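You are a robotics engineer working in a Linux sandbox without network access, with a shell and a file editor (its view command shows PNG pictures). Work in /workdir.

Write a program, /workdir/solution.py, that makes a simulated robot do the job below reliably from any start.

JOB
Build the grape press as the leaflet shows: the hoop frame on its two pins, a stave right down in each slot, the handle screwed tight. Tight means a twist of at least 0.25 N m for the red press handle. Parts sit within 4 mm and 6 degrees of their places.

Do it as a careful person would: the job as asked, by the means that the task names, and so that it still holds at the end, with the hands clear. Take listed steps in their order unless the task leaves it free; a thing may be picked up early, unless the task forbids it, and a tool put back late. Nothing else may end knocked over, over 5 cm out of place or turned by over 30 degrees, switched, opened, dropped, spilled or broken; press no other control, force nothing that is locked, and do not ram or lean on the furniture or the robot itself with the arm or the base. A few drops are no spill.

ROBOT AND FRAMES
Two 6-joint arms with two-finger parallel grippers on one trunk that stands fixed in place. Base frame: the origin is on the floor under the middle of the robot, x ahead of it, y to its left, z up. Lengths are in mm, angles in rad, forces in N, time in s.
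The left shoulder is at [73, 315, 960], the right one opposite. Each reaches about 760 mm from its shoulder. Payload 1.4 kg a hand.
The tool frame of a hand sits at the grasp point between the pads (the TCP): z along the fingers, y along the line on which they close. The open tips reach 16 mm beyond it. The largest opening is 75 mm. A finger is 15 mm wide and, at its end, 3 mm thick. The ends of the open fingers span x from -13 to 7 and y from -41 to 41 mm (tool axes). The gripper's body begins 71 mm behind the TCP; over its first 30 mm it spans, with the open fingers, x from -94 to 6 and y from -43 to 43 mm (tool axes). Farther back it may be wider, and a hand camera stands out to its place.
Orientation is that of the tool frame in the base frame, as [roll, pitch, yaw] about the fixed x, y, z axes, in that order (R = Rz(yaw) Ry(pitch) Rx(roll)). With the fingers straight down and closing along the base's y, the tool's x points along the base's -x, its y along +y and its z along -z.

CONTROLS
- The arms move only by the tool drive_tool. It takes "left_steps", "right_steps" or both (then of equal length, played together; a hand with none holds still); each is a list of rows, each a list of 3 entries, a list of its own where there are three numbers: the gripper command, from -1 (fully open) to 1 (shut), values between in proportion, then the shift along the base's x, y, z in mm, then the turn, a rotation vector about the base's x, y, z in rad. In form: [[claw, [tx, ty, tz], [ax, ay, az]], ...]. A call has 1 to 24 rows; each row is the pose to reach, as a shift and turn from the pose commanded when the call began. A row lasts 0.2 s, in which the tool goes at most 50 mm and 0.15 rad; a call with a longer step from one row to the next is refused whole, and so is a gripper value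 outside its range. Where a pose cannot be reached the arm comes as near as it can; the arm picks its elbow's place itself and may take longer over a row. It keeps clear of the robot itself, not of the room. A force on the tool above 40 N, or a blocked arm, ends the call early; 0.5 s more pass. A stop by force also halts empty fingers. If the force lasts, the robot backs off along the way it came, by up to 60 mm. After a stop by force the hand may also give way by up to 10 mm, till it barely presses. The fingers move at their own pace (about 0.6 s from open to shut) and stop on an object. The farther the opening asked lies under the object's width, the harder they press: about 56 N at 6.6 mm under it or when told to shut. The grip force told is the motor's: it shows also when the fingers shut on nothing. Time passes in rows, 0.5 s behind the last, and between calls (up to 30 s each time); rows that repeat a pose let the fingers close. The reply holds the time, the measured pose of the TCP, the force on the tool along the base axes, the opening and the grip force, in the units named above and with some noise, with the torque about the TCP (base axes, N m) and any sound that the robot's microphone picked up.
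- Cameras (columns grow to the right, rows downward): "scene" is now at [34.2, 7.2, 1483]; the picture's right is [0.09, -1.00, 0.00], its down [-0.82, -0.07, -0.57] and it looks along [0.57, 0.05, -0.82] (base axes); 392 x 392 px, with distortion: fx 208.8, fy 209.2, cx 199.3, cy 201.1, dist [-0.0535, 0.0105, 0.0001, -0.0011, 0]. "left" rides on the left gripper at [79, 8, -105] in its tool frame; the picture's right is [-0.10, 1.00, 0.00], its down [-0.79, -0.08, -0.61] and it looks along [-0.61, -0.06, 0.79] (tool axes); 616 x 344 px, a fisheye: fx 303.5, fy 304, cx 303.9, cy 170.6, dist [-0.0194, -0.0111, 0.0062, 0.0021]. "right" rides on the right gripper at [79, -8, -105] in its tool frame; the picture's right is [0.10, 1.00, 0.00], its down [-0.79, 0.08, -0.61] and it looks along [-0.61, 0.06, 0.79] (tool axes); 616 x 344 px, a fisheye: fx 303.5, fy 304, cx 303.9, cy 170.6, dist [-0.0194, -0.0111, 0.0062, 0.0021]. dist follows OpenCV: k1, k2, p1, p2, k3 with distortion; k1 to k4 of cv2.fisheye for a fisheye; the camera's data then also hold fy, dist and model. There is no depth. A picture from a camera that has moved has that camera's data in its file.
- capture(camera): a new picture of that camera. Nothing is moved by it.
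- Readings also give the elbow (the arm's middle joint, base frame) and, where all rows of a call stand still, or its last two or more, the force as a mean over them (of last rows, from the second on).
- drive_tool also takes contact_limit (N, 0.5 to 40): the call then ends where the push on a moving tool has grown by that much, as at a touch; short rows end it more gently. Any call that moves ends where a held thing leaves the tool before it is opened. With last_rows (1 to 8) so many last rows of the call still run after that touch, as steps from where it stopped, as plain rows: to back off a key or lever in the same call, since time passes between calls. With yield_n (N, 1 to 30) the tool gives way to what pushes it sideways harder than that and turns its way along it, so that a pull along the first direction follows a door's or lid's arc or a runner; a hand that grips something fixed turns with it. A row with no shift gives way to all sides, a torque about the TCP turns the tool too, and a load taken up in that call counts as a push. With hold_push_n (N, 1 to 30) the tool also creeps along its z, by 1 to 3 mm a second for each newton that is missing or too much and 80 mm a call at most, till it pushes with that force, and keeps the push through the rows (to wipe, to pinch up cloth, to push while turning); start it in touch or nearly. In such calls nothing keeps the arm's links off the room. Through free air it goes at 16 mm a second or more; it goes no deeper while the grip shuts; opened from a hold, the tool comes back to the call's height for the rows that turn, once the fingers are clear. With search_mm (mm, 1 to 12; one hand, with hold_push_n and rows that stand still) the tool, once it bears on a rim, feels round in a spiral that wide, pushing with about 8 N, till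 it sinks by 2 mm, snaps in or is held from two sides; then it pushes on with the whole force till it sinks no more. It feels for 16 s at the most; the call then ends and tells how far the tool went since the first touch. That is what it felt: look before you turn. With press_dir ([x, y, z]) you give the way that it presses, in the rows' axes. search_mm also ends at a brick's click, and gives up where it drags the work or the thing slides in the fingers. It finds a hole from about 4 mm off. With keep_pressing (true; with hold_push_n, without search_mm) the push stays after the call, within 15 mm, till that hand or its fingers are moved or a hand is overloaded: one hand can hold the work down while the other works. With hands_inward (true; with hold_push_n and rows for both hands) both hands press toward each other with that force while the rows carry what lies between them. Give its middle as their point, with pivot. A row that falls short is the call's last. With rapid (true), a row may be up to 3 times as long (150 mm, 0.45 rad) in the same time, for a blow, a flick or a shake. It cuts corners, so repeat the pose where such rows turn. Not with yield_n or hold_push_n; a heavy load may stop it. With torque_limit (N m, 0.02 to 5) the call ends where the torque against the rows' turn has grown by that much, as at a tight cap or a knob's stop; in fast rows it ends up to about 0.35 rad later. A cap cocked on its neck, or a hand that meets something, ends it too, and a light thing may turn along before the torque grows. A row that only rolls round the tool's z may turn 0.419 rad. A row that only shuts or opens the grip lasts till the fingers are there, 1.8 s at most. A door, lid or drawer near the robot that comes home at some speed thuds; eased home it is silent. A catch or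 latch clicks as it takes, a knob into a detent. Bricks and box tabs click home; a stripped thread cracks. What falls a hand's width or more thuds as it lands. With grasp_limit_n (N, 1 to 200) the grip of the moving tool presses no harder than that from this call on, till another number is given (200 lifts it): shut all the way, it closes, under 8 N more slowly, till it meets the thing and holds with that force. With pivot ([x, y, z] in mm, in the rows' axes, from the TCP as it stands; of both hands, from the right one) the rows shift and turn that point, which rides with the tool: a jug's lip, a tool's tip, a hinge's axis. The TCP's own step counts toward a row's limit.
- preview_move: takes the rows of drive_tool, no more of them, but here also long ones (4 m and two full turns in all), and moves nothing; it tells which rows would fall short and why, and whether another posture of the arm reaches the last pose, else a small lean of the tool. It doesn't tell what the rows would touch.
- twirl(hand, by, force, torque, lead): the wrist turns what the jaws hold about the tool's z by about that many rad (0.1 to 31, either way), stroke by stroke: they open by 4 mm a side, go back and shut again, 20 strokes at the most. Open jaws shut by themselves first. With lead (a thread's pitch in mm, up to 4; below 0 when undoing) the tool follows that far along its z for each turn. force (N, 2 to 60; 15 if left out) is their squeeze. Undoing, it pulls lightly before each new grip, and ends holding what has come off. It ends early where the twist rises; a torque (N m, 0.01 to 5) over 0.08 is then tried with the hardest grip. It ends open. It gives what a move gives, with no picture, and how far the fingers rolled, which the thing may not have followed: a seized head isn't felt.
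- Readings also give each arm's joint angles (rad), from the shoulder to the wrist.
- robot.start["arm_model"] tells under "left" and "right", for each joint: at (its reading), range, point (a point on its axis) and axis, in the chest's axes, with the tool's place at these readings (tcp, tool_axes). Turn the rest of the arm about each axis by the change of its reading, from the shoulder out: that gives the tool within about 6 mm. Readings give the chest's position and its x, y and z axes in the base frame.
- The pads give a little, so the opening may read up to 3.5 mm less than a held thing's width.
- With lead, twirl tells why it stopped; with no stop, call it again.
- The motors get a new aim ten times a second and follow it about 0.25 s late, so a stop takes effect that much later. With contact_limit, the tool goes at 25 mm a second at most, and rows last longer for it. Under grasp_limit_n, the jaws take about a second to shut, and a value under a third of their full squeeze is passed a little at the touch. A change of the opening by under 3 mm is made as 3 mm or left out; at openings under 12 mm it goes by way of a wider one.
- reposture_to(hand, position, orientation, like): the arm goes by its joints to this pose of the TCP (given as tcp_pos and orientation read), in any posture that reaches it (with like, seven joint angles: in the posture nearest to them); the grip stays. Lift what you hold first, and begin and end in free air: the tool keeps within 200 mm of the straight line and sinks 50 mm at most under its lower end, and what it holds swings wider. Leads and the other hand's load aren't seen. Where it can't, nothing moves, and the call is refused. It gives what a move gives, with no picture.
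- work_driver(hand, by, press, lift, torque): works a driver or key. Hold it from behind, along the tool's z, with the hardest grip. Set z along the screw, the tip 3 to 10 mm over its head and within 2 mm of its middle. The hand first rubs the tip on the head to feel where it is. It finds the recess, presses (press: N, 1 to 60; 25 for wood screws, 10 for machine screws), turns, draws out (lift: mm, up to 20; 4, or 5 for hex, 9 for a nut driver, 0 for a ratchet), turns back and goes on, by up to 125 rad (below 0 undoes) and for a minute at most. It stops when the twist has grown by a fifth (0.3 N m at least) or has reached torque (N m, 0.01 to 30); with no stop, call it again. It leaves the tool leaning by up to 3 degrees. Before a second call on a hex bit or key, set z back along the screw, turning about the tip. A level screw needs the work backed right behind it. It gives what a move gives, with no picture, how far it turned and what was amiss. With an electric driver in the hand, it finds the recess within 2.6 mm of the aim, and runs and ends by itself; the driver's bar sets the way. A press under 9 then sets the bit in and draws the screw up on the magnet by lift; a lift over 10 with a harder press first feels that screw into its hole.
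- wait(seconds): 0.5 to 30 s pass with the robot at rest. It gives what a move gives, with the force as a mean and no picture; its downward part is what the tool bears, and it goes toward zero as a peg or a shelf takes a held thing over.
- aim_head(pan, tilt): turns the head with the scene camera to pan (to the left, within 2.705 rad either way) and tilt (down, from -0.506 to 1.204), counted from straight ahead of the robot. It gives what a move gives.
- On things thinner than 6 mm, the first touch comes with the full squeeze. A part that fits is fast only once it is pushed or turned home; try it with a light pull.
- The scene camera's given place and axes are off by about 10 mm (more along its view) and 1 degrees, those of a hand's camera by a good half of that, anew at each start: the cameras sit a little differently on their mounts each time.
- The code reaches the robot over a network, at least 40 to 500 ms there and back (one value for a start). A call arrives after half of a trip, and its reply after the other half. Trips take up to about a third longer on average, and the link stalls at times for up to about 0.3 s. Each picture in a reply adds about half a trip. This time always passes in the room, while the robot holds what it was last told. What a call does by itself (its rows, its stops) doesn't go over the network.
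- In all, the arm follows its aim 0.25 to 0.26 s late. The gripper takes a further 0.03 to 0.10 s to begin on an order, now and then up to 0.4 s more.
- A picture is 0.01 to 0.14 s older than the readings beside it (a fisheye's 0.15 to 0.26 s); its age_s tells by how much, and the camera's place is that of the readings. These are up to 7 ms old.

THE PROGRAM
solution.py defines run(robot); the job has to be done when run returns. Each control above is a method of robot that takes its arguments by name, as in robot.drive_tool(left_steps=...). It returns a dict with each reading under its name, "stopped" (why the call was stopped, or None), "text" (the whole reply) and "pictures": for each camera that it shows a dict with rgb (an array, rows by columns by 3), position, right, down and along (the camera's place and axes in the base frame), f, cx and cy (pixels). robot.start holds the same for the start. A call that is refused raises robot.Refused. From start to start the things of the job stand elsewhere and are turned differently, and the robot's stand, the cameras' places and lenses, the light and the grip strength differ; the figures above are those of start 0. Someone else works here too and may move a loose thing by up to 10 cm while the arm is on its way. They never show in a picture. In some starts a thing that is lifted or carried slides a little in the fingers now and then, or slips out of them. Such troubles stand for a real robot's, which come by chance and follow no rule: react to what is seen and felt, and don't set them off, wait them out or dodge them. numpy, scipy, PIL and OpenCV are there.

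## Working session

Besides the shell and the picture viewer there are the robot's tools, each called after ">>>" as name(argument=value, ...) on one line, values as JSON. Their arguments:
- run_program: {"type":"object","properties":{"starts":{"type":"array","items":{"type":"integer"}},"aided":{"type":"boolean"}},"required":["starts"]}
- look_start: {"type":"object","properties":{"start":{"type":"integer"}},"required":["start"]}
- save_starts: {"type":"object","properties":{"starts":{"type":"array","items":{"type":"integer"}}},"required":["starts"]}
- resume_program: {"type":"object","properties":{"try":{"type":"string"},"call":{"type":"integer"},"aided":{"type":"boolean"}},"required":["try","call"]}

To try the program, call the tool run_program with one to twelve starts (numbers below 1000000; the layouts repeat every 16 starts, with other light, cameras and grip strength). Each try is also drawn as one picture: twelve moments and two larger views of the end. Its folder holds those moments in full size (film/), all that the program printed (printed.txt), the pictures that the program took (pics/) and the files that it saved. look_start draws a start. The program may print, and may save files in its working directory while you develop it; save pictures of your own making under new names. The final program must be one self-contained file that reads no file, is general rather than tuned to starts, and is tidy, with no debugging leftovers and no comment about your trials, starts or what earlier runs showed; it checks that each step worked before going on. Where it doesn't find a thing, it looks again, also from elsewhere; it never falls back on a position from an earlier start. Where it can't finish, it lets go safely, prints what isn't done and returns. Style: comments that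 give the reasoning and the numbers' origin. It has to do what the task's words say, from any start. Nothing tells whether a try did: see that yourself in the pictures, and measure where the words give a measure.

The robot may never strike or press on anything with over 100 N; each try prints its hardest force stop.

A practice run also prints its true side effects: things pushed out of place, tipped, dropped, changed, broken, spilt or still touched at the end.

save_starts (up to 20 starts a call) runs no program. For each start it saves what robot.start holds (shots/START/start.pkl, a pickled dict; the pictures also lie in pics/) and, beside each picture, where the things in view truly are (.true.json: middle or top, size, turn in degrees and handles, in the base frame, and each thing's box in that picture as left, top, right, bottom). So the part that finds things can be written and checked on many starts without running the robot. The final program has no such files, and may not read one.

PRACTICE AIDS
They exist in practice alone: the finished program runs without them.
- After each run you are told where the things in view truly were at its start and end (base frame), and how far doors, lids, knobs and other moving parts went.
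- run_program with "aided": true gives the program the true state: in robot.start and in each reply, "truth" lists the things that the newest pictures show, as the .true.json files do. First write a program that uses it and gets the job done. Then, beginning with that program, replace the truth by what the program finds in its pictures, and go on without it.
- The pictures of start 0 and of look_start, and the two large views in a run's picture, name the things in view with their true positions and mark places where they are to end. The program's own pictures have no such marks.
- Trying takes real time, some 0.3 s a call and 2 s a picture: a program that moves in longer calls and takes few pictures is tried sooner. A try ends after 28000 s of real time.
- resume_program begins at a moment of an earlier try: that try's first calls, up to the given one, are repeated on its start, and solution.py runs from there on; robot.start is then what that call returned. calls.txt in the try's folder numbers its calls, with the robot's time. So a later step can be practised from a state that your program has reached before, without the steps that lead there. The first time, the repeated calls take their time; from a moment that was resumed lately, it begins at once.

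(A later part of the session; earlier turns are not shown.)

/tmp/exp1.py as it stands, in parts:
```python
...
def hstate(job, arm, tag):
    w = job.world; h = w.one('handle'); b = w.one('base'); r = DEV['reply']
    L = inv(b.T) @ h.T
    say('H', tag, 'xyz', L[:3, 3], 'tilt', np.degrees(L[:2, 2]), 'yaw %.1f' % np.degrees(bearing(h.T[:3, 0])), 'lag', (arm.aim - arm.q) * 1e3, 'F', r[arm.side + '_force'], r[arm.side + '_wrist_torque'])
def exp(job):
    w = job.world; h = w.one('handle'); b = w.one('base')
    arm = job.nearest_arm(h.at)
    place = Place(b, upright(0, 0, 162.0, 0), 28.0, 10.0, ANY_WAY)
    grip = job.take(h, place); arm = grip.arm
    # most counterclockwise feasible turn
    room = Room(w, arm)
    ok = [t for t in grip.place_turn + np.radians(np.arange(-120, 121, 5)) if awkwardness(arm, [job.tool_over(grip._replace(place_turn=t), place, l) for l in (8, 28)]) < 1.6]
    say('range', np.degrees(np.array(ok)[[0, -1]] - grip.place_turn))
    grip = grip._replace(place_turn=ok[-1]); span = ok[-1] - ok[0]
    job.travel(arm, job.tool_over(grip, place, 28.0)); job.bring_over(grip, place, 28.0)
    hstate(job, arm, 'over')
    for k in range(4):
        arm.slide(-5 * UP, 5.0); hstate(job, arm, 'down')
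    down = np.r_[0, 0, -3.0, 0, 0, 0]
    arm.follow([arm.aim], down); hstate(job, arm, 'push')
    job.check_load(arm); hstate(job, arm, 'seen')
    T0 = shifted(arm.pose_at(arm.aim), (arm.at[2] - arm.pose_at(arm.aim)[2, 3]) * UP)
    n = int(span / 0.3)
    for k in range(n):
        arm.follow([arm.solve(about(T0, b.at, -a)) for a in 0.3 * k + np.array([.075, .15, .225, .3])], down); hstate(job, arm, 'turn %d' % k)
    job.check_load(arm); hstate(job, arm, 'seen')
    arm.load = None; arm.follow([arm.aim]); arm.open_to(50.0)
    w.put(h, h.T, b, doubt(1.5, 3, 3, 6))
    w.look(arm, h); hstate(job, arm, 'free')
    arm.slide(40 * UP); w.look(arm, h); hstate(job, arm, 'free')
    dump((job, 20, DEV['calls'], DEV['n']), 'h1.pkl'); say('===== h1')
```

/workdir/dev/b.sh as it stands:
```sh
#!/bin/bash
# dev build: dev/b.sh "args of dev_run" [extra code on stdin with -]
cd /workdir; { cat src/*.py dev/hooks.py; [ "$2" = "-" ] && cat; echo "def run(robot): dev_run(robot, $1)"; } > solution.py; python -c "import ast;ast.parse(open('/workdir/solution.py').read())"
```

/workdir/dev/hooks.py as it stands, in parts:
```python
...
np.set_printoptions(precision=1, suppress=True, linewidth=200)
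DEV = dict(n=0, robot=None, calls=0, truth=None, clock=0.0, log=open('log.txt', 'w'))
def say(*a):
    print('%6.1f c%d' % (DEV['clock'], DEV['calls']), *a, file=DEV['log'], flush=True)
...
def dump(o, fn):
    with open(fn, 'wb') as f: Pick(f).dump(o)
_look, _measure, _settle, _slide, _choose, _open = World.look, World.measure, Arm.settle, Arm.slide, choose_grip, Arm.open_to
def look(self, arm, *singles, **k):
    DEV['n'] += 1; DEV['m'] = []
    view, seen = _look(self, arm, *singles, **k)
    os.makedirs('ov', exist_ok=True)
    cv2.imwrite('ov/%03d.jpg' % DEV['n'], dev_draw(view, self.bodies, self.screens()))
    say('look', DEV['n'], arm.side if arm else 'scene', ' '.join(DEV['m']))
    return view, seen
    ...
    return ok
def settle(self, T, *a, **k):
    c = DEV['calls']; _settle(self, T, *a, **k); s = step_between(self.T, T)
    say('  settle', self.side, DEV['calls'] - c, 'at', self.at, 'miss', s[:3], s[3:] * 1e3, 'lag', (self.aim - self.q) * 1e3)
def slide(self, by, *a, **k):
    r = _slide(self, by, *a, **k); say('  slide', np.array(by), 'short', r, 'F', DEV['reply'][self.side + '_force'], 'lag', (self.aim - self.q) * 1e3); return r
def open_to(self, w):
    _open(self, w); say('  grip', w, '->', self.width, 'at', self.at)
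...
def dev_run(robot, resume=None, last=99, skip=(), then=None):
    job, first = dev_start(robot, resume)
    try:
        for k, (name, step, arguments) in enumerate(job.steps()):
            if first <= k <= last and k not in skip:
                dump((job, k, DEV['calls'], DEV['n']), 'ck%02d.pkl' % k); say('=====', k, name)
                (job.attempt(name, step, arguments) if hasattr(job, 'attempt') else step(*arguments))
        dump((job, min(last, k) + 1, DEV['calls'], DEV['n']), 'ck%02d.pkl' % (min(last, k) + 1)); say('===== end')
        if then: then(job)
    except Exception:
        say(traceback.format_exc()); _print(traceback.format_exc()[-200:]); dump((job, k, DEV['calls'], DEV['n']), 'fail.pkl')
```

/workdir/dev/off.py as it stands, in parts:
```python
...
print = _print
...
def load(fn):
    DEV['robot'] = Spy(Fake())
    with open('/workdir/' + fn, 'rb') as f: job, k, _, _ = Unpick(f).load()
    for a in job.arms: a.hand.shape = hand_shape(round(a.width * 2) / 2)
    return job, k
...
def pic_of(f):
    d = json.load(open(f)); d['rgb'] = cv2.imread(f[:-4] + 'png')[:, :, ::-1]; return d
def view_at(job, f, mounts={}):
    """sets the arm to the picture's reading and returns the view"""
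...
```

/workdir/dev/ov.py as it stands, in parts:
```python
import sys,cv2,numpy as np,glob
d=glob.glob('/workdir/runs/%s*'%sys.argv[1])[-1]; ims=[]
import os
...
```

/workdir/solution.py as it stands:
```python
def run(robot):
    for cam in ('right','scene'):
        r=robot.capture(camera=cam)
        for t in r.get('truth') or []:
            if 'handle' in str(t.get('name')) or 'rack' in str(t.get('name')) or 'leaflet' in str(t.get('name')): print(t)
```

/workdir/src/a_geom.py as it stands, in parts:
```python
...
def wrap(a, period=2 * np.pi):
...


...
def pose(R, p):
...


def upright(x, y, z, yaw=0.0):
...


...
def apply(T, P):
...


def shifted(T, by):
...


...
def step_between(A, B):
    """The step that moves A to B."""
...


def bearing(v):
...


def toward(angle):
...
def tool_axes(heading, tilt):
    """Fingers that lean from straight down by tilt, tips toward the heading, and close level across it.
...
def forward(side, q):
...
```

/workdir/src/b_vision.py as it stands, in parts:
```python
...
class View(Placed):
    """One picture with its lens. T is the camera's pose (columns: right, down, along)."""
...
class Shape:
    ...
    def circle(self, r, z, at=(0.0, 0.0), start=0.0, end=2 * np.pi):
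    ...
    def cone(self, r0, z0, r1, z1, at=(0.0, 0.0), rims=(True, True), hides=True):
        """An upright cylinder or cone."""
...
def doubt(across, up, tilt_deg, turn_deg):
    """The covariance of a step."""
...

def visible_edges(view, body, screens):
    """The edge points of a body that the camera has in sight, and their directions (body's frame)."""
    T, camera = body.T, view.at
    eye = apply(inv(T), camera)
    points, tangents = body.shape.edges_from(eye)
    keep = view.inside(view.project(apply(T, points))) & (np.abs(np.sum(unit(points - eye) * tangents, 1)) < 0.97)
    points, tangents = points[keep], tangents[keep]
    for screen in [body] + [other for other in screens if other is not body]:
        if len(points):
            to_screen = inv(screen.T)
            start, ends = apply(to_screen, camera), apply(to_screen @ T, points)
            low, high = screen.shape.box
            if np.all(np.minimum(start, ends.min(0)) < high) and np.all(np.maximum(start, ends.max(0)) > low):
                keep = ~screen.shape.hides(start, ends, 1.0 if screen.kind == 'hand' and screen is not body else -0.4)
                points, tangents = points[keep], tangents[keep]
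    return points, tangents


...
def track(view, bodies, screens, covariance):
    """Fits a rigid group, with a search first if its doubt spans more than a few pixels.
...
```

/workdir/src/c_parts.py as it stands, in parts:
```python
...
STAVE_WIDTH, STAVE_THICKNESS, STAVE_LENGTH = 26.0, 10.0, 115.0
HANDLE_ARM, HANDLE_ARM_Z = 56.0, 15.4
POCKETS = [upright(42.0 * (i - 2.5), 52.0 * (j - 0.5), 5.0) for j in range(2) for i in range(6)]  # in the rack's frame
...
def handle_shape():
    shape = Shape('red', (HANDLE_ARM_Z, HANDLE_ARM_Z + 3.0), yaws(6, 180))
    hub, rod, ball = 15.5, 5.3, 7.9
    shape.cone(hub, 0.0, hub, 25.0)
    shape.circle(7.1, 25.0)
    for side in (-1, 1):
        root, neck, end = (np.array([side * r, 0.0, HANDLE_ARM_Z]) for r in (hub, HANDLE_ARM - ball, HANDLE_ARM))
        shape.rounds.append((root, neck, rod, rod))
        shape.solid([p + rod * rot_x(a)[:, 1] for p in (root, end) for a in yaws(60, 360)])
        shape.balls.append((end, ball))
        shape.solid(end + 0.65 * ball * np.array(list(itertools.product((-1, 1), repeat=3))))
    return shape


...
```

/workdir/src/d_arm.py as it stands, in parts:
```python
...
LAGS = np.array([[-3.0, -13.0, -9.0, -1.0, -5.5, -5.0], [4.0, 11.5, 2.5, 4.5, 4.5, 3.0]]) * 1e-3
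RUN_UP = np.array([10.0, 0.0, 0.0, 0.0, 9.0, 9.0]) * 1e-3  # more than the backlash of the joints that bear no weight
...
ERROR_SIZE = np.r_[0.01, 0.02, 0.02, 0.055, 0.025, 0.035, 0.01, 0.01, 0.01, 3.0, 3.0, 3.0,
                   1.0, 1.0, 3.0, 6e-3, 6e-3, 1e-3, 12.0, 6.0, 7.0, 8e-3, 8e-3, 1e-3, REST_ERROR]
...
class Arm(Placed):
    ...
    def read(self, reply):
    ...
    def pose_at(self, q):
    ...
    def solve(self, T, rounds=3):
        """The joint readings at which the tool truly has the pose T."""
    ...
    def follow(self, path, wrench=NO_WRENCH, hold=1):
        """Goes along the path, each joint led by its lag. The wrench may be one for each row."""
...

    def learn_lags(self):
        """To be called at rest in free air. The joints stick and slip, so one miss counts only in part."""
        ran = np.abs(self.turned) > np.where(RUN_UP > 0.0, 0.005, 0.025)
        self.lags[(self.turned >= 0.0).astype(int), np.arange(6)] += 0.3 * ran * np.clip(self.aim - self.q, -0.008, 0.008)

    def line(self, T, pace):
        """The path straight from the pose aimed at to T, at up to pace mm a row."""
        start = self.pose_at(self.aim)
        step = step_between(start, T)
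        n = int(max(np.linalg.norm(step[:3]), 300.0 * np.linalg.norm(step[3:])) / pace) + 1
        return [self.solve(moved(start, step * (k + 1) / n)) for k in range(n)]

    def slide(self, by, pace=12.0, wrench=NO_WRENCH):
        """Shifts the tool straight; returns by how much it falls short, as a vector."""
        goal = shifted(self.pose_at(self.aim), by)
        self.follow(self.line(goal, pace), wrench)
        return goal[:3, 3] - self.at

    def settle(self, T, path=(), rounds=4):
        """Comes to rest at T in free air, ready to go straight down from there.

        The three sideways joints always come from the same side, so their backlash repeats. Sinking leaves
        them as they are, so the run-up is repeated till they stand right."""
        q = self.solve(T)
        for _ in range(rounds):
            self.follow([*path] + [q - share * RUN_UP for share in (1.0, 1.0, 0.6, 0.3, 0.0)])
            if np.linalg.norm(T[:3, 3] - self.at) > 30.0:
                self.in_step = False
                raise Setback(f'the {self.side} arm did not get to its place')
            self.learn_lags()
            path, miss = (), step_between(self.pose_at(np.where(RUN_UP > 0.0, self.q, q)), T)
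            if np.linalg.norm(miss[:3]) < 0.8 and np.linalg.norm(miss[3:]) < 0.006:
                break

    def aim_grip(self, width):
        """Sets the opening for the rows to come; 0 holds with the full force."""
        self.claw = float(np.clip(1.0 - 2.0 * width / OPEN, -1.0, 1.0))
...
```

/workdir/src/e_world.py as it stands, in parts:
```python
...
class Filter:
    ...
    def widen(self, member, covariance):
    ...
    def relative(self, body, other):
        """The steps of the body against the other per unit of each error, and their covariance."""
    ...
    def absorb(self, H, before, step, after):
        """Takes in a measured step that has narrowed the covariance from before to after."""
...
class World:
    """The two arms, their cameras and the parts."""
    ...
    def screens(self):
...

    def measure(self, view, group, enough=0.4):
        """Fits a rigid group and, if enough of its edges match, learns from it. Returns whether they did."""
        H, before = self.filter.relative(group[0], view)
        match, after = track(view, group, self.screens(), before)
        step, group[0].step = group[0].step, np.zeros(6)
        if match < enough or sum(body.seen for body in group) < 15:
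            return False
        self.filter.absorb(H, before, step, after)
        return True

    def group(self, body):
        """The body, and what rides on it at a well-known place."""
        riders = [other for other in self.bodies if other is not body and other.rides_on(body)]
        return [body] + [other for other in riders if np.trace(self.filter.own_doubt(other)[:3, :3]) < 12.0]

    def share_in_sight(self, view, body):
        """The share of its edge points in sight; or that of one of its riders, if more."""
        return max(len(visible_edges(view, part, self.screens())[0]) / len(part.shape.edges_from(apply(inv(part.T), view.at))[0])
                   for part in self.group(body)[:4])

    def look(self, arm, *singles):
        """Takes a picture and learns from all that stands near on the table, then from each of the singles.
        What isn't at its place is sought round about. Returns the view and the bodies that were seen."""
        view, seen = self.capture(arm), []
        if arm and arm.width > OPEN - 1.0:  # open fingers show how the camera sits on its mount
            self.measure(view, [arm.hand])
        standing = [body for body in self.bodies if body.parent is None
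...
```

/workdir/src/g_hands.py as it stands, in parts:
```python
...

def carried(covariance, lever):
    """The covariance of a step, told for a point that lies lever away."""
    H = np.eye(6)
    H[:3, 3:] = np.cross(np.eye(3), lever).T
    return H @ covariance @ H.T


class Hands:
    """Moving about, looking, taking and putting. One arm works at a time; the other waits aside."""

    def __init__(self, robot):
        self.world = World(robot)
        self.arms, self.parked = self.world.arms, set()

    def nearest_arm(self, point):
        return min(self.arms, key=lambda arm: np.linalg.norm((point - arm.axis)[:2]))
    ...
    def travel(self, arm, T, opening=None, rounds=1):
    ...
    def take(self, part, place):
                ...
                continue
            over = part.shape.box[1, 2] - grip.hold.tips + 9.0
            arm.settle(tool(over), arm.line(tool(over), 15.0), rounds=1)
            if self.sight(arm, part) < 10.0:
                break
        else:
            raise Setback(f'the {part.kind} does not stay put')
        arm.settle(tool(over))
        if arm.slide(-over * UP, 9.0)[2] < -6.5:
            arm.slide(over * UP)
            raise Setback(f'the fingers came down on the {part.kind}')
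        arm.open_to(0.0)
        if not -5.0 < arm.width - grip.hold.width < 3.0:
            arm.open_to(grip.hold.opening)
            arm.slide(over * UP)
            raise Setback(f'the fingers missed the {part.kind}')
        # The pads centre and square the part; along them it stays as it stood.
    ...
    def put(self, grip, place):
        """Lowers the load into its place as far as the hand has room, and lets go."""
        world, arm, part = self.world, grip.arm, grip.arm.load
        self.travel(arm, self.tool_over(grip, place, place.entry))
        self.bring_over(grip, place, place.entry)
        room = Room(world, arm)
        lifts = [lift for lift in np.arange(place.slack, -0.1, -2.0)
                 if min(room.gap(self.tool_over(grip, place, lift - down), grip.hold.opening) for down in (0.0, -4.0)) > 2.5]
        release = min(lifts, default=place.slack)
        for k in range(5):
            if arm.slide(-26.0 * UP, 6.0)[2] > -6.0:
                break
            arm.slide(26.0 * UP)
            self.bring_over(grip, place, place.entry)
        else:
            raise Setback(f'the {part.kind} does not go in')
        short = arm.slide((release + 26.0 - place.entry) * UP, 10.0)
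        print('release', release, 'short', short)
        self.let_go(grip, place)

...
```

View /workdir/dev/m.png

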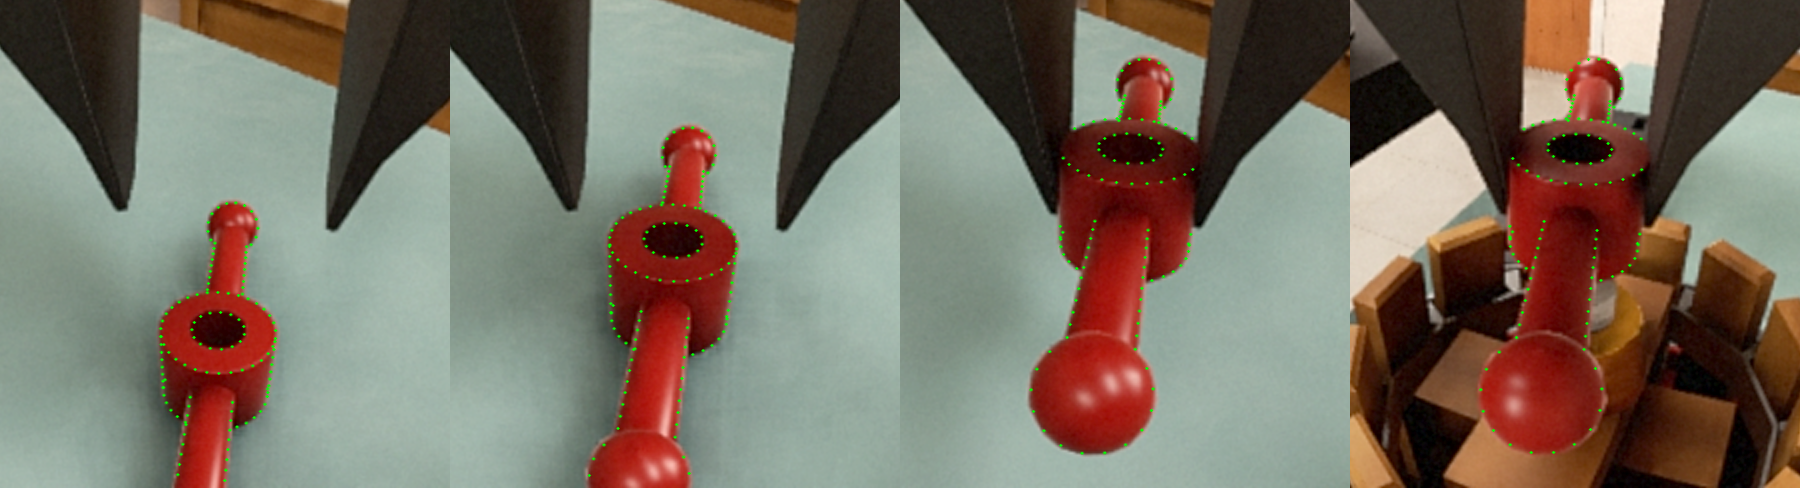

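```bash
cd /workdir && python - <<'E'
p='src/c_parts.py'; s=open(p).read()
s=s.replace("HANDLE_ARM, HANDLE_ARM_Z = 56.0, 15.4","HANDLE_ARM, HANDLE_ARM_Z = 61.5, 16.0")
s=s.replace("""    hub, rod, ball = 15.5, 5.3, 7.9
    shape.cone(hub, 0.0, hub, 25.0)
    shape.circle(7.1, 25.0)""","""    hub, rod, ball, top = 15.6, 5.5, 9.0, 25.7
    shape.cone(hub, 0.0, hub, top)
    shape.circle(7.1, top)""")
open(p,'w').write(s)
p='src/e_world.py'; s=open(p).read()
a=s.index("    def measure("); b=s.index("    def group(")
s=s[:a]+'''    def measure(self, view, group, enough=0.4):
        """Fits a rigid group and, if enough of its edges match, learns from it. Returns whether they did.

        Unless nearly all match, it also tries how they would had the thing slipped or been nudged."""
        body, fits = group[0], []
        for extra in (0.0 * NUDGE, NUDGE):
            if not fits or (fits[0][0] < 0.85 and body.kind != 'hand'):
                if extra.any():
                    self.filter.widen(body, extra)
                H, before = self.filter.relative(body, view)
                match, after = track(view, group, self.screens(), before)
                fits.append((match - 0.05 * len(fits), extra, H, before, body.step, after, [(b.seen, b.match) for b in group]))
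                body.step = np.zeros(6)
                if extra.any():
                    self.filter.widen(body, -extra)
        match, extra, H, before, step, after, counts = max(fits, key=lambda entry: entry[0])
        for member, count in zip(group, counts):
            member.seen, member.match = count
        if match < enough or sum(member.seen for member in group) < 15:
            return False
        if extra.any():
            self.filter.widen(body, extra)
        self.filter.absorb(H, before, step, after)
        return True

'''+s[b:]
open(p,'w').write(s)
E
grep -n "NUDGE" src/*.py | head -3
```

```text
src/e_world.py:118:        for extra in (0.0 * NUDGE, NUDGE):
```

```bash
cd /workdir && python - <<'E'
p='src/e_world.py'; s=open(p).read()
a=s.index("    def measure("); b=s.index("    def group(")
s=s[:a]+'''    def try_fit(self, view, group):
        """The share of a rigid group's edges that can be matched, and what the filter would learn from that."""
        H, before = self.filter.relative(group[0], view)
        match, after = track(view, group, self.screens(), before)
        step, group[0].step = group[0].step, np.zeros(6)
        return match * (sum(body.seen for body in group) >= 15), (H, before, step, after)

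    def loosen(self, body, view):
        """Allows for a mishap: a load that slid or swung between the pads, a thing nudged, an arm off its model."""
        if body.parent in self.arms:
            self.filter.widen(body, carried(np.diag([4.0, 0.3, 4.0, 0.02, 0.14, 0.02]) ** 2, body.local[:3, 3] - PINCH))
        else:
            self.filter.widen(body, doubt(3.0, 0.0, 0.0, 1.5) if body.parent is None else doubt(1.0, 3.0, 1.5, 4.0))
            if body.parent is None and view.parent.parent is not None:
                self.filter.widen(view.parent.parent, block_diag(np.zeros((len(ERROR_SIZE) - 6,) * 2), doubt(2.5, 1.5, 0.2, 0.2)))

    def measure(self, view, group):
        """Fits a rigid group and, if enough of its edges match, learns from it. Returns whether they did.
        A good fit matches 0.55 to 1 of them, a chance one about 0.3."""
        match, lesson = self.try_fit(view, group)
        if match < 0.85 and group[0] in self.filter.slots:
            kept = self.filter.P.copy()
            self.loosen(group[0], view)
            looser = self.try_fit(view, group)
            if looser[0] > max(match, 0.4) + 0.06:
                match, lesson = looser
            else:
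                self.filter.P = kept
        if match > 0.4:
            self.filter.absorb(*lesson)
        return match > 0.4

'''+s[b:]
open(p,'w').write(s)
p='src/g_hands.py'; s=open(p).read()
a=s.index("def carried("); b=s.index("class Hands")
car=s[a:b]; s=s[:a]+s[b:]
open(p,'w').write(s)
p='src/b_vision.py'; s=open(p).read()
s=s.replace("def visible_edges(",car+"def visible_edges(",1)
open(p,'w').write(s)

p='src/d_arm.py'; s=open(p).read()
a=s.index("    def learn_lags("); b=s.index("    def line(")
s=s[:a]+'''    def learn_lags(self):
        """To be called at rest in free air. The joints stick and slip, so one miss counts only in part."""
        ran = np.abs(self.turned) > np.where(RUN_UP > 0.0, 0.005, 0.05)
        miss = self.aim - self.q
        miss[1:4] -= miss[2] * np.array([-0.5, 1.0, -0.5])  # noise in the readings, where it hardly moves the tool
        self.lags[(self.turned >= 0.0).astype(int), np.arange(6)] += 0.25 * ran * np.clip(miss, -0.006, 0.006)
        self.lags = np.clip(self.lags, LAGS - 0.005, LAGS + 0.005)

    def insist(self, most=3.0):
        """Brings the tool to the height aimed at, against a sticking shoulder or with up to most N on what is under it."""
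        force = 0.0
        while abs(self.shortfall()[2]) > 1.8 and abs(force) < most:
            force += np.sign(force or self.shortfall()[2]) * np.clip(0.3 * abs(self.shortfall()[2]), 1.0, most - abs(force) + 0.01)
            self.follow([self.aim], np.r_[force * UP, 0.0, 0.0, 0.0], hold=0)  # the arm gives about 0.3 N a millimetre
            if force * self.shortfall()[2] < 0.0:
                break

    def shortfall(self):
        return self.pose_at(self.aim)[:3, 3] - self.at

'''+s[b:]
a=s.index("    def slide("); b=s.index("    def settle(")
s=s[:a]+'''    def slide(self, by, pace=12.0, insist=0.0):
        """Shifts the tool straight; returns by how much it falls short, as a vector."""
        self.follow(self.line(shifted(self.pose_at(self.aim), by), pace))
        self.insist(insist)
        return self.shortfall()

'''+s[b:]
s=s.replace('''            if np.linalg.norm(miss[:3]) < 0.8 and np.linalg.norm(miss[3:]) < 0.006:
                break
''','''            if np.linalg.norm(miss[:3]) < 0.8 and np.linalg.norm(miss[3:]) < 0.006:
                break
        if abs(self.shortfall()[2]) > 3.0:
            self.insist()
''')
open(p,'w').write(s)
p='src/g_hands.py'; s=open(p).read()
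s=s.replace("if arm.slide(-over * UP, 9.0)[2] < -6.5:","if arm.slide(-over * UP, 9.0, insist=2.0)[2] < -6.0:")
s=s.replace("if arm.slide(-26.0 * UP, 6.0)[2] > -6.0:","if arm.slide(-26.0 * UP, 6.0)[2] > -8.0:")
open(p,'w').write(s)
p='dev/hooks.py'; s=open(p).read()
a=s.index("def measure(self"); b=s.index("def settle(self")
s=s[:a]+'''_try = World.try_fit
def try_fit(self, view, group):
    r = _try(self, view, group); DEV['fits'].append((r[0], sum(x.seen for x in group), [(x.seen, x.match) for x in group])); return r
World.try_fit = try_fit
def measure(self, view, group, *a, **k):
    DEV['fits'] = []; b = group[0]; T0 = inv(view.T) @ b.T; ok = _measure(self, view, group, *a, **k); s = step_between(view.T @ T0, b.T)
    f = DEV['fits']; wide = len(f) > 1 and f[1][0] > max(f[0][0], .4) + .06
    for x, c in zip(group, f[wide][2]): x.seen, x.match = c
    DEV.setdefault('m', []).append('%s%s:%s%.2f/%d(%.1f,%.1f)' % ('' if ok else '!', b.kind[:4].replace('hand', b.kind[:5]), '%.2f>>' % f[0][0] if wide else '', f[wide][0], f[wide][1], np.linalg.norm(s[:3]), np.degrees(np.linalg.norm(s[3:]))))
    return ok
'''+s[b:]
s=s.replace("DEV = dict(n=0,","DEV = dict(fits=[], n=0,")
open(p,'w').write(s)
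E
sed -i 's/for l in (8, 28)\]) < 1.6/for l in (8, 28)]) < 0.75/' /tmp/exp1.py
dev/b.sh "resume='/workdir/runs/020_start7/ck20.pkl', last=19, then=exp" - < /tmp/exp1.py; sed -i 's/        dump((job, min(last, k) + 1/        if last >= first: dump((job, min(last, k) + 1/' dev/hooks.py
```

```text
(no output)
```

>>> resume_program(try="020_start7", call=379)

```text
start 7: the program ran to its end; ended at 825 s after 5 calls; force stops 0; side effects: none; picture: runs/023_start7/film.png
truly, at the start (base frame, mm): grape press base middle [408.0, 57.0, 830.0], turned -88.0 degrees; steel strainer middle [536.0, -158.0, 751.0], turned 174.0 degrees; round pressing board middle [484.0, -389.0, 755.0], turned 129.0 degrees; pressing block middle [418.0, -136.0, 749.0], turned -83.0 degrees; pressing block middle [342.0, -186.0, 749.0], turned -107.0 degrees; pressing block middle [258.0, -170.0, 749.0], turned 64.0 degrees; brass thrust collar middle [456.0, -264.0, 751.0], turned -69.0 degrees; slotted hoop frame middle [490.0, 339.0, 782.0], turned -97.0 degrees; oak stave middle [263.0, 443.0, 802.0], turned -81.0 degrees; oak stave middle [269.0, 402.0, 802.0], turned -81.0 degrees; oak stave middle [276.0, 360.0, 802.0], turned -81.0 degrees; oak stave middle [282.0, 319.0, 802.0], turned -81.0 degrees; oak stave middle [288.0, 277.0, 802.0], turned -81.0 degrees; oak stave middle [295.0, 236.0, 802.0], turned -81.0 degrees; oak stave middle [315.0, 451.0, 802.0], turned -81.0 degrees; oak stave middle [321.0, 410.0, 802.0], turned -81.0 degrees
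truly, at the end (base frame, mm): grape press base middle [408.0, 57.0, 830.0], turned -88.0 degrees; round pressing board middle [419.0, 59.0, 811.0], turned -175.0 degrees; pressing block middle [417.0, 56.0, 871.0], turned -87.0 degrees; pressing block middle [417.0, 57.0, 853.0], turned -176.0 degrees; pressing block middle [418.0, 59.0, 835.0], turned 92.0 degrees; brass thrust collar middle [417.0, 57.0, 891.0], turned -27.0 degrees; slotted hoop frame middle [419.0, 58.0, 816.0], turned -89.0 degrees; oak stave middle [451.0, 118.0, 832.0], turned 151.0 degrees; oak stave middle [487.0, 60.0, 832.0], turned -88.0 degrees; oak stave middle [454.0, 0.0, 832.0], turned -149.0 degrees; oak stave middle [421.0, -10.0, 832.0], turned -179.0 degrees; oak stave middle [479.0, 26.0, 832.0], turned -118.0 degrees; oak stave middle [477.0, 94.0, 832.0], turned -58.0 degrees; oak stave middle [387.0, -2.0, 832.0], turned 152.0 degrees; oak stave middle [351.0, 56.0, 832.0], turned -89.0 degrees; oak stave middle [383.0, 116.0, 832.0], turned -149.0 degrees
 "solution.py", line 1652, in measure
    for x, c in zip(group, f[wide][2]): x.seen, x.match = c
                           ~^^^^^^
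TypeError: list indices must be integers or slices, not numpy.bool
```

```bash
cd /workdir && sed -i 's/wide = len(f) > 1 and f\[1\]\[0\] > max(f\[0\]\[0\], .4) + .06/wide = int(len(f) > 1 and f[1][0] > max(f[0][0], .4) + .06)/' dev/hooks.py && cat > /tmp/t.py <<'E'
import sys; sys.path.insert(0,'/workdir/dev')
from off import *
job,k=load('runs/020_start7/fail.pkl'); a=job.arms[1]; w=job.world; b=w.one('base')
fs=sorted(glob.glob('/workdir/runs/020_start7/pics/*right.json'))
mount=inv(forward('right',a.q))@View(pic_of(fs[-1])).given
for f in fs[-2:]:
    v=view_at(job,f,{'right':mount}); w.capture=lambda arm:v; t=time.time(); w.look(a,a.load); print(DEV['m'],time.time()-t)
E
python /tmp/t.py; dev/b.sh "resume='/workdir/runs/020_start7/ck20.pkl', last=19, then=exp" - < /tmp/exp1.py
```

```text
['base:0.21>>0.60/973(4.9,0.3)', 'handl:0.76/118(0.2,0.1)'] 0.8721976280212402
['base:0.18>>0.60/1039(4.7,0.3)', 'handl:0.76/119(0.1,0.1)'] 0.9163029193878174
```

>>> resume_program(try="020_start7", call=379)

```text
start 7: the program ran to its end; ended at 878 s after 36 calls; force stops 0; side effects: none; picture: runs/024_start7/film.png
truly, at the start (base frame, mm): grape press base middle [408.0, 57.0, 830.0], turned -88.0 degrees; steel strainer middle [536.0, -158.0, 751.0], turned 174.0 degrees; round pressing board middle [484.0, -389.0, 755.0], turned 129.0 degrees; pressing block middle [418.0, -136.0, 749.0], turned -83.0 degrees; pressing block middle [342.0, -186.0, 749.0], turned -107.0 degrees; pressing block middle [258.0, -170.0, 749.0], turned 64.0 degrees; brass thrust collar middle [456.0, -264.0, 751.0], turned -69.0 degrees; slotted hoop frame middle [490.0, 339.0, 782.0], turned -97.0 degrees; oak stave middle [263.0, 443.0, 802.0], turned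 -81.0 degrees; oak stave middle [269.0, 402.0, 802.0], turned -81.0 degrees; oak stave middle [276.0, 360.0, 802.0], turned -81.0 degrees; oak stave middle [282.0, 319.0, 802.0], turned -81.0 degrees; oak stave middle [288.0, 277.0, 802.0], turned -81.0 degrees; oak stave middle [295.0, 236.0, 802.0], turned -81.0 degrees; oak stave middle [315.0, 451.0, 802.0], turned -81.0 degrees; oak stave middle [321.0, 410.0, 802.0], turned -81.0 degrees
truly, at the end (base frame, mm): grape press base middle [408.0, 57.0, 830.0], turned -88.0 degrees; round pressing board middle [419.0, 59.0, 811.0], turned -175.0 degrees; pressing block middle [420.0, 58.0, 871.0], turned -88.0 degrees; pressing block middle [420.0, 59.0, 853.0], turned -177.0 degrees; pressing block middle [418.0, 59.0, 835.0], turned 92.0 degrees; brass thrust collar middle [420.0, 59.0, 891.0], turned -28.0 degrees; slotted hoop frame middle [419.0, 58.0, 816.0], turned -89.0 degrees; oak stave middle [451.0, 118.0, 832.0], turned 152.0 degrees; oak stave middle [454.0, 0.0, 832.0], turned -149.0 degrees; oak stave middle [421.0, -9.0, 832.0], turned -178.0 degrees; oak stave middle [479.0, 26.0, 832.0], turned -119.0 degrees; oak stave middle [477.0, 94.0, 832.0], turned -58.0 degrees; oak stave middle [387.0, -1.0, 832.0], turned 151.0 degrees; oak stave middle [351.0, 57.0, 832.0], turned -88.0 degrees; oak stave middle [383.0, 116.0, 832.0], turned -148.0 degrees; oak stave middle [417.0, 126.0, 832.0], turned 1.0 degrees
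```

```bash
cd /workdir && grep -E " H |range|look|=====|settle|grip" runs/024_start7/log.txt | tail -32 | cut -c1-185; python dev/ov.py 024 .7 84 85 87 88
```

```text
 821.8 c382 look 81 right handl:0.87/127(0.6,0.4)
 824.7 c383   settle right 1 at [ 306.8 -379.5  792.7] miss [-0.5 -0.2 -0.6] [ 0.2  1.1 -0.8] lag [-0.9  1.5  1.3 -1.9 -0.2  0.1]
 824.7 c384 look 82 right handl:0.85/136(0.6,0.1)
 827.2 c385   settle right 1 at [ 307.2 -379.4  792.8] miss [-0.7 -0.  -0.7] [2. 1. 0.] lag [-2.2  0.9  2.3 -2.1  2.3  1.5]
 830.4 c387   grip 0.0 -> 30.1 at [ 307.3 -378.9  765.1]
 832.4 c389 look 83 right handl:0.83/118(1.2,0.3)
 832.4 c389 range [-60.  60.]
 844.2 c392   settle right 3 at [424.1  55.5 952.7] miss [-2.1 -1.6  1.5] [-4.6  3.2 -3.1] lag [ 1.1 -8.8  8.6  4.2 -2.3 -4. ]
 844.2 c393 look 84 right base:0.59/1000(2.6,0.1) handl:0.86/118(0.1,0.1)
 851.5 c397   settle right 4 at [424.6  58.5 956.6] miss [-2.6 -4.5 -2.4] [-17.6  12.5  -3.9] lag [-1.7 -1.9  8.9 13.2 -4.9 -1.3]
 851.5 c397 H over xyz [ -4.9   3.  192.4] tilt [ 1.  -0.7] yaw 103.9 lag [-1.7 -1.9  8.9 13.2 -4.9 -1.3] F [3.1, 2.0, -0.5] [-0.03, 0.01, 0.0]
 852.9 c398 H down xyz [ -2.   -1.6 184.1] tilt [-0.   0.4] yaw 104.0 lag [-3.9 -8.4 10.3 -7.7 -4.1 -0.3] F [1.0, 1.5, -1.4] [0.0, 0.04, 0.0]
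 854.3 c399 H down xyz [ -1.8  -1.4 178.2] tilt [-0.1  0.5] yaw 104.1 lag [ -3.2 -11.2  11.5  -9.2  -4.7  -3. ] F [2.9, 2.1, -0.6] [0.02, -0.01, -0.01]
 855.7 c400 H down xyz [ -1.4  -0.5 176.9] tilt [-0. -0.] yaw 103.9 lag [ -3.3  -5.   14.9 -11.4   0.7  -1. ] F [2.7, 0.3, -0.9] [-0.01, -0.02, -0.04]
 857.1 c401 H down xyz [ -1.   -0.2 174.5] tilt [-0.  -0.1] yaw 103.9 lag [ -2.3  -6.2  27.2 -21.9   0.9  -1.7] F [2.5, -0.1, 1.5] [0.12, 0.08, 0.01]
 858.3 c402 H push xyz [ -1.1  -0.6 173.4] tilt [0.2 0.1] yaw 103.9 lag [ -1.2  -2.6  15.4 -14.2  -4.1  -1.9] F [2.6, -0.4, 4.4] [0.27, 0.07, 0.03]
 858.3 c403 look 85 right base:0.58/1024(0.5,0.0) rack:0.68/60(0.9,0.1) handl:0.79>>0.85/117(1.2,1.0)
 858.3 c403 H seen xyz [  0.7  -0.6 174. ] tilt [-0.6  0.6] yaw 104.2 lag [ -1.2  -2.6  15.4 -14.2  -4.1  -1.9] F [2.6, -0.4, 4.4] [0.27, 0.07, 0.03]
 861.6 c404 H turn 0 xyz [  1.5  -0.9 173.3] tilt [-0.9  0.9] yaw 87.5 lag [ -0.4  -9.   15.1 -17.6  -4.5 -12.6] F [0.4, 0.2, 2.9] [0.0, -0.05, 0.05]
 863.4 c405 H turn 1 xyz [  1.1  -1.1 173.8] tilt [-0.4  1. ] yaw 69.6 lag [-0.4 -2.   3.5 -4.6 -2.5  1.3] F [1.2, 0.6, 1.4] [-0.1, 0.06, 0.09]
 865.2 c406 H turn 2 xyz [  1.   -0.8 173.4] tilt [-0.1  1. ] yaw 52.5 lag [ 0.8 -2.7  2.7 -1.9 -3.7 -1.8] F [0.6, 0.6, 1.6] [-0.17, 0.28, 0.07]
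 867.0 c407 H turn 3 xyz [  0.4  -0.7 173.2] tilt [0.3 0.9] yaw 35.4 lag [ 1.5 -2.3  0.7  2.2 -5.1 -2.1] F [0.2, -0.1, 1.1] [-0.28, 0.22, 0.02]
 868.8 c408 H turn 4 xyz [  0.1  -0.3 172.7] tilt [0.7 0.3] yaw 18.5 lag [  1.3   7.9 -20.9  23.5  -3.2  -8.8] F [0.4, 0.3, -0.3] [-0.27, 0.2, 0.04]
 870.6 c409 H turn 5 xyz [ -0.2   0.1 172.3] tilt [0.6 0.5] yaw 1.1 lag [ 2.5 -2.4 -3.   9.3 -2.9 -6.1] F [-1.1, -1.9, -0.2] [0.01, -0.07, 0.03]
 870.6 c410 look 86 right base:0.62/921(0.7,0.0) handl:0.79/117(0.0,0.1)
 870.6 c410 H seen xyz [  0.1  -0.5 172.8] tilt [0.7 0.4] yaw 1.1 lag [ 2.5 -2.4 -3.   9.3 -2.9 -6.1] F [-1.1, -1.9, -0.2] [0.01, -0.07, 0.03]
 874.7 c412   grip 50.0 -> 50.2 at [418.2  57.  937.3]
 874.7 c413 look 87 right base:0.64/913(0.4,0.0) handl:0.75/141(0.7,1.2)
 874.7 c413 H free xyz [  0.5  -0.2 172.8] tilt [-0.4 -0. ] yaw 0.7 lag [ 1.8 -3.5  1.2  4.8  2.   2.8] F [-0.2, 0.5, 0.2] [-0.01, 0.0, 0.02]
 877.8 c415 look 88 right base:0.68/708(0.4,0.0) handl:0.83/133(0.5,0.4)
 877.8 c415 H free xyz [  0.8  -0.5 172.9] tilt [-0.8  0. ] yaw 0.7 lag [ 0.5  6.2 -7.3  3.7  1.7  3.9] F [-1.5, -1.5, -0.9] [0.0, 0.02, -0.01]
 877.8 c415 ===== h1
```

View /workdir/dev/m.png

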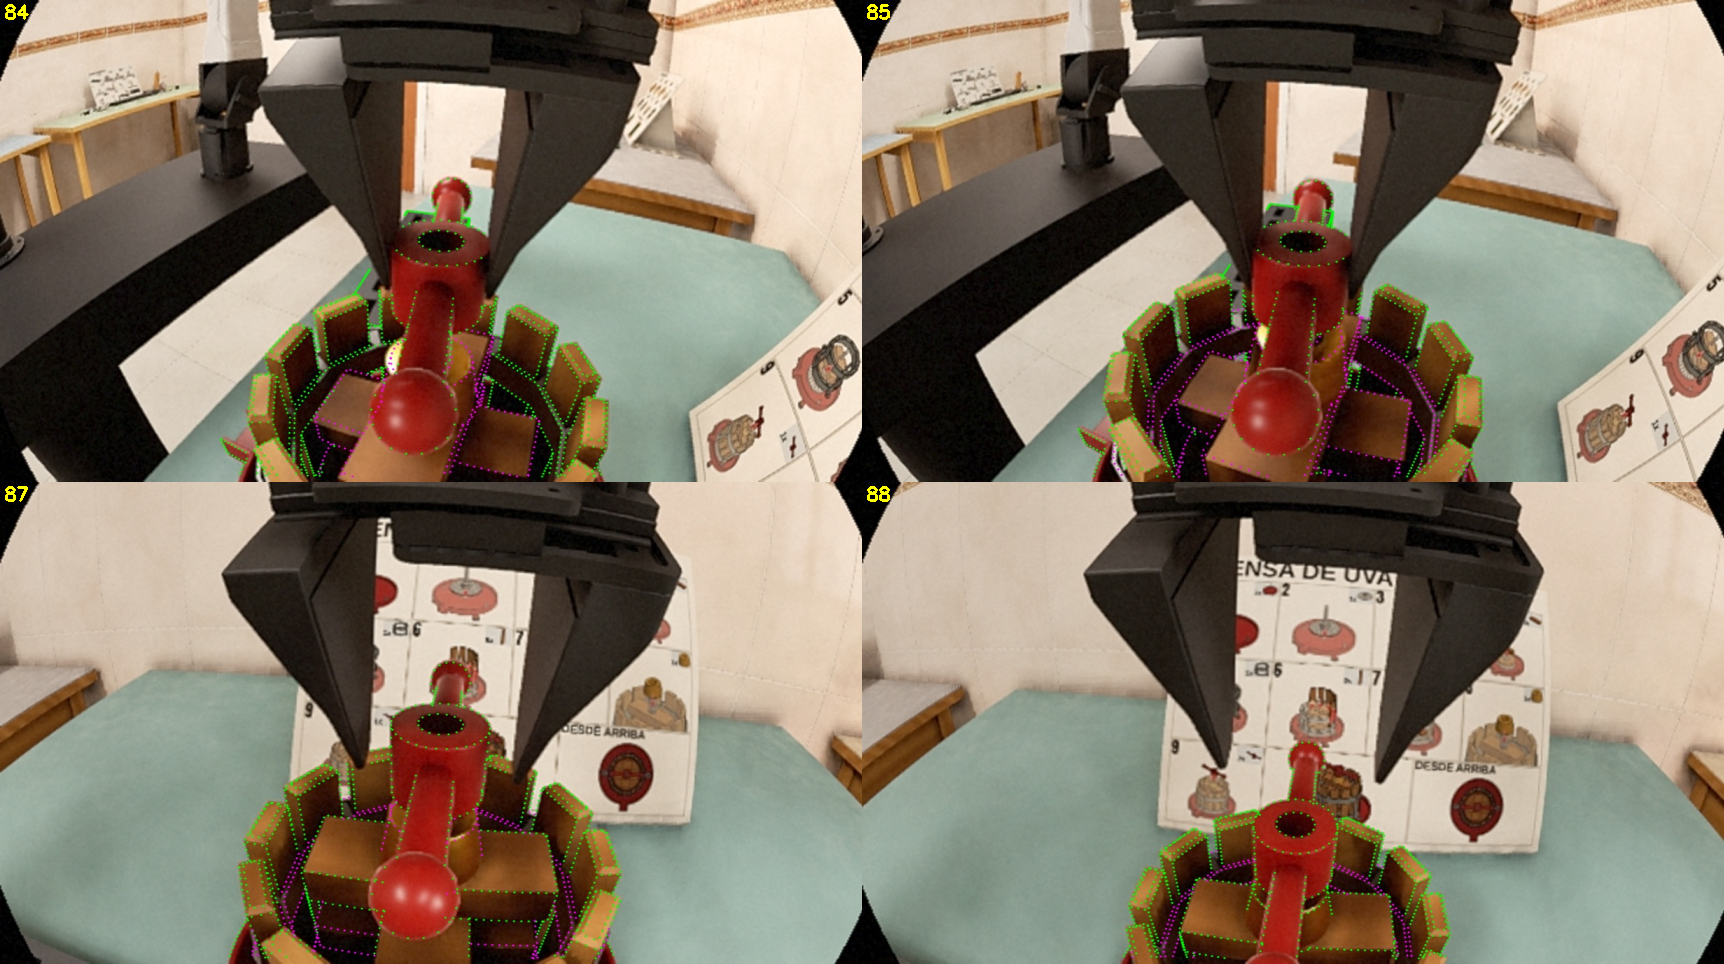

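```bash
cd /workdir
python - <<'E'
s=open('/tmp/exp1.py').read()
s=s[:s.index('def exp(')]+'''
def exp(job):
    w = job.world; h = w.one('handle'); b = w.one('base'); arm = job.arms[1]
    R = tool_axes(bearing(b.at - arm.axis), np.radians(31))
    def tip(a, z, r=38.0):
        return pose(R, b.at + r * toward(a) + (z + 8.0) * UP - R @ [7.0, 0.0, 16.0])
    def corner(): return apply(arm.T, [7.0, 0, 16.0]) - b.at
    z = h.local[2, 3]; a = h.yaw + np.pi / 2
    arm.open_to(0.0)
    job.travel(arm, tip(a, z + 35)); arm.slide(-35 * UP)
    for k in range(34):
        path = []
        for j in range(4):
            a -= np.pi / 16; z = max(162.0, z - 4.0 / 32); path.append(arm.solve(tip(a, z)))
        arm.follow(path)
        c = corner(); lag = wrap(bearing(c) - a); r = DEV['reply']
        say('C', k, 'lag %.0f r %.1f z %.1f' % (np.degrees(lag), np.hypot(*c[:2]), c[2] - z), 'F', r['right_force'])
        if k % 4 == 3 or lag > 0.35:
            w.put(h, b.T @ upright(0, 0, h.local[2, 3] - 1.5, bearing(c) - 0.25 - b.yaw), b, doubt(0.5, 1.5, 0.7, 12)); w.look(arm, h); hstate(job, arm, 'look')
        if lag > 0.35: break
    dump((job, 20, DEV['calls'], DEV['n']), 'h2.pkl'); say('===== h2')
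    for F in (2, 4, 6, 7.5, 9):
        for j in range(2):
            c = corner(); a = bearing(c); f = F * toward(a - np.pi / 2)
            arm.follow([arm.solve(tip(a, z))] * 2, np.r_[f, np.cross(arm.T[:3, :3] @ [0, 0, 10.0], f)])
        c = corner(); say('T', F, 'angle %.1f r %.1f z %.1f' % (np.degrees(bearing(c)), np.hypot(*c[:2]), c[2] - z), 'F', DEV['reply']['right_force'])
        w.filter.widen(h, doubt(0, .5, 0, 6)); w.look(arm, h); hstate(job, arm, 'look')
    a = bearing(corner()); arm.follow([arm.solve(tip(a + x, z)) for x in (0, .2, .4)]); arm.slide(40 * UP); w.look(arm, h); hstate(job, arm, 'end')
    dump((job, 20, DEV['calls'], DEV['n']), 'h3.pkl'); say('===== h3')
'''
open('/tmp/exp2.py','w').write(s)
E
dev/b.sh "resume='/workdir/runs/024_start7/h1.pkl', last=19, then=exp" - < /tmp/exp2.py
```

```text
(no output)
```

>>> resume_program(try="024_start7", call=415)

```text
start 7: the program ran to its end; ended at 936 s after 36 calls; force stops 0; side effects: none; picture: runs/025_start7/film.png
truly, at the start (base frame, mm): grape press base middle [408.0, 57.0, 830.0], turned -88.0 degrees; steel strainer middle [536.0, -158.0, 751.0], turned 174.0 degrees; round pressing board middle [484.0, -389.0, 755.0], turned 129.0 degrees; pressing block middle [418.0, -136.0, 749.0], turned -83.0 degrees; pressing block middle [342.0, -186.0, 749.0], turned -107.0 degrees; pressing block middle [258.0, -170.0, 749.0], turned 64.0 degrees; brass thrust collar middle [456.0, -264.0, 751.0], turned -69.0 degrees; slotted hoop frame middle [490.0, 339.0, 782.0], turned -97.0 degrees; oak stave middle [263.0, 443.0, 802.0], turned -81.0 degrees; oak stave middle [269.0, 402.0, 802.0], turned -81.0 degrees; oak stave middle [276.0, 360.0, 802.0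], turned -81.0 degrees; oak stave middle [282.0, 319.0, 802.0], turned -81.0 degrees; oak stave middle [288.0, 277.0, 802.0], turned -81.0 degrees; oak stave middle [295.0, 236.0, 802.0], turned -81.0 degrees; oak stave middle [315.0, 451.0, 802.0], turned -81.0 degrees; oak stave middle [321.0, 410.0, 802.0], turned -81.0 degrees
truly, at the end (base frame, mm): grape press base middle [408.0, 57.0, 830.0], turned -88.0 degrees; round pressing board middle [419.0, 59.0, 811.0], turned -175.0 degrees; pressing block middle [420.0, 58.0, 871.0], turned -88.0 degrees; pressing block middle [420.0, 59.0, 853.0], turned -177.0 degrees; pressing block middle [418.0, 59.0, 835.0], turned 92.0 degrees; brass thrust collar middle [420.0, 59.0, 891.0], turned -28.0 degrees; slotted hoop frame middle [419.0, 58.0, 816.0], turned -89.0 degrees; oak stave middle [451.0, 118.0, 832.0], turned 152.0 degrees; oak stave middle [487.0, 60.0, 832.0], turned -89.0 degrees; oak stave middle [454.0, 0.0, 832.0], turned -149.0 degrees; oak stave middle [421.0, -9.0, 832.0], turned -178.0 degrees; oak stave middle [479.0, 26.0, 832.0], turned -119.0 degrees; oak stave middle [477.0, 94.0, 832.0], turned -58.0 degrees; oak stave middle [387.0, -1.0, 832.0], turned 151.0 degrees; oak stave middle [351.0, 57.0, 832.0], turned -89.0 degrees; oak stave middle [383.0, 116.0, 832.0], turned -148.0 degrees
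```

```bash
cd /workdir && grep -E " [HCT] |look|=====|Error" runs/025_start7/log.txt | cut -c8-150
```

```text
c419 C 0 lag 1 r 37.5 z 8.8 F [-2.3, -1.6, -1.4]
c420 C 1 lag 10 r 38.3 z 9.4 F [1.3, 3.6, 1.6]
c421 C 2 lag 15 r 36.0 z 13.3 F [2.4, 2.3, 0.5]
c422 C 3 lag 17 r 32.6 z 16.5 F [0.8, 0.8, 1.2]
c423 look 89 right base:0.53/941(1.2,0.1) rack:0.96/253(1.2,0.2) handl:0.77/141(0.8,1.1)
c423 H look xyz [  0.2   0.1 172.1] tilt [ 0.2 -0.2] yaw -85.8 lag [ 1.   1.9 13.6 31.8  4.  -1.9] F [0.8, 0.8, 1.2] [-0.01, -0.05, 0.0]
c424 C 4 lag 20 r 30.5 z 16.8 F [2.5, 0.3, 2.0]
c425 C 5 lag 17 r 35.1 z 10.3 F [-1.3, -3.3, -0.6]
c426 C 6 lag 10 r 33.8 z 7.5 F [-1.2, -0.3, 0.5]
c427 C 7 lag 9 r 34.5 z 7.9 F [-1.4, -1.3, 0.1]
c428 look 90 right base:0.39>>0.61/607(3.1,0.4) rack:1.00/271(2.7,0.3) handl:0.73/124(0.9,5.6)
c428 H look xyz [  0.3  -0.4 170.8] tilt [-0.1  0.2] yaw 79.2 lag [ -2.3   8.4  -8.6 -18.6   1.4   5.1] F [-1.4, -1.3, 0.1] [-0.04, 0.01, -0.03
c429 C 8 lag 13 r 34.1 z 8.3 F [-1.6, -1.8, -1.2]
c430 C 9 lag 17 r 34.2 z 11.3 F [0.9, 2.9, 1.0]
c431 C 10 lag 19 r 32.7 z 14.2 F [2.1, 2.2, 0.7]
c432 C 11 lag 21 r 30.7 z 17.2 F [1.9, 1.3, 1.8]
c433 look 91 right base:0.54/927(1.5,0.1) rack:0.98/247(1.3,0.2) handl:0.79/141(1.0,1.7)
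c433 H look xyz [  0.2   0.1 170.3] tilt [ 0.2 -0.2] yaw -84.4 lag [ 1.8 -2.8 21.  35.8 -3.9  2.3] F [1.9, 1.3, 1.8] [0.01, 0.04, 0.0]
c433 ===== h2
c435 T 2 angle -72.3 r 32.8 z 15.7 F [1.5, -0.4, 2.4]
c436 look 92 right base:0.54/981(0.3,0.1) rack:0.98/249(0.1,0.0) handl:0.78/133(0.5,4.0)
c436 H look xyz [  0.4   0.1 170. ] tilt [ 0.2 -0.3] yaw -88.3 lag [ -6.2  12.5   6.7  -5.  -11.2   3.5] F [1.5, -0.4, 2.4] [-0.02, -0.01, 0.03
c438 T 4 angle -106.1 r 37.6 z 11.1 F [-0.1, -0.6, 1.2]
c439 look 93 right base:0.63/1076(1.4,0.1) rack:0.98/277(0.7,0.1) handl:0.50/88(0.1,6.7)
c439 H look xyz [  0.4   0.1 169.9] tilt [ 0.2 -0.4] yaw -95.0 lag [-10.5  12.3   2.  -40.1 -28.2  10.4] F [-0.1, -0.6, 1.2] [0.02, -0.02, 0.0]
c441 T 6 angle 178.8 r 51.1 z 8.8 F [-0.2, 0.3, 0.0]
c442 look 94 right base:0.68/1013(0.9,0.0) rack:0.98/381(0.5,0.1) handl:0.64/118(0.2,0.5)
c442 H look xyz [  0.5   0.  169.9] tilt [ 0.2 -0.4] yaw -95.5 lag [-34.3 -11.2  15.5   2.3 -78.   25.3] F [-0.2, 0.3, 0.0] [0.02, 0.0, -0.03]
c444 T 7.5 angle 85.8 r 62.6 z 37.8 F [-1.5, -1.5, -0.5]
c445 look 95 right base:0.25>>0.58/175(3.2,0.7) rack:0.99/159(3.7,0.3) handl:0.53/107(1.0,8.8)
c445 H look xyz [  0.6  -0.1 169.7] tilt [ 0.2 -0.3] yaw -87.2 lag [ -1.4   7.9  17.7 174.6  17.8   3.9] F [-1.5, -1.5, -0.5] [0.03, -0.04, -0.
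c447 T 9 angle -31.9 r 73.8 z 2.6 F [-1.6, -0.8, -0.7]
c448 look 96 right base:0.48/905(0.9,0.3) rack:0.96/78(0.7,0.1) handl:0.69/145(0.3,24.1)
c448 H look xyz [  0.7  -0.1 169.5] tilt [ 0.3 -0.2] yaw -62.9 lag [ 61.7  -1.2  -8.6 -55.9 145.5 -35. ] F [-1.6, -0.8, -0.7] [-0.01, 0.01, -0.
c451 look 97 right base:0.66/448(1.2,0.2) rack:0.99/228(0.7,0.1) handl:0.83/141(0.4,0.1)
c451 H end xyz [  0.8  -0.2 169.5] tilt [ 0.3 -0.2] yaw -62.9 lag [ 0.5 -0.3  5.6 -4.5  4.8  1.1] F [-0.6, -1.6, -1.0] [0.02, 0.01, 0.04]
c451 ===== h3
```

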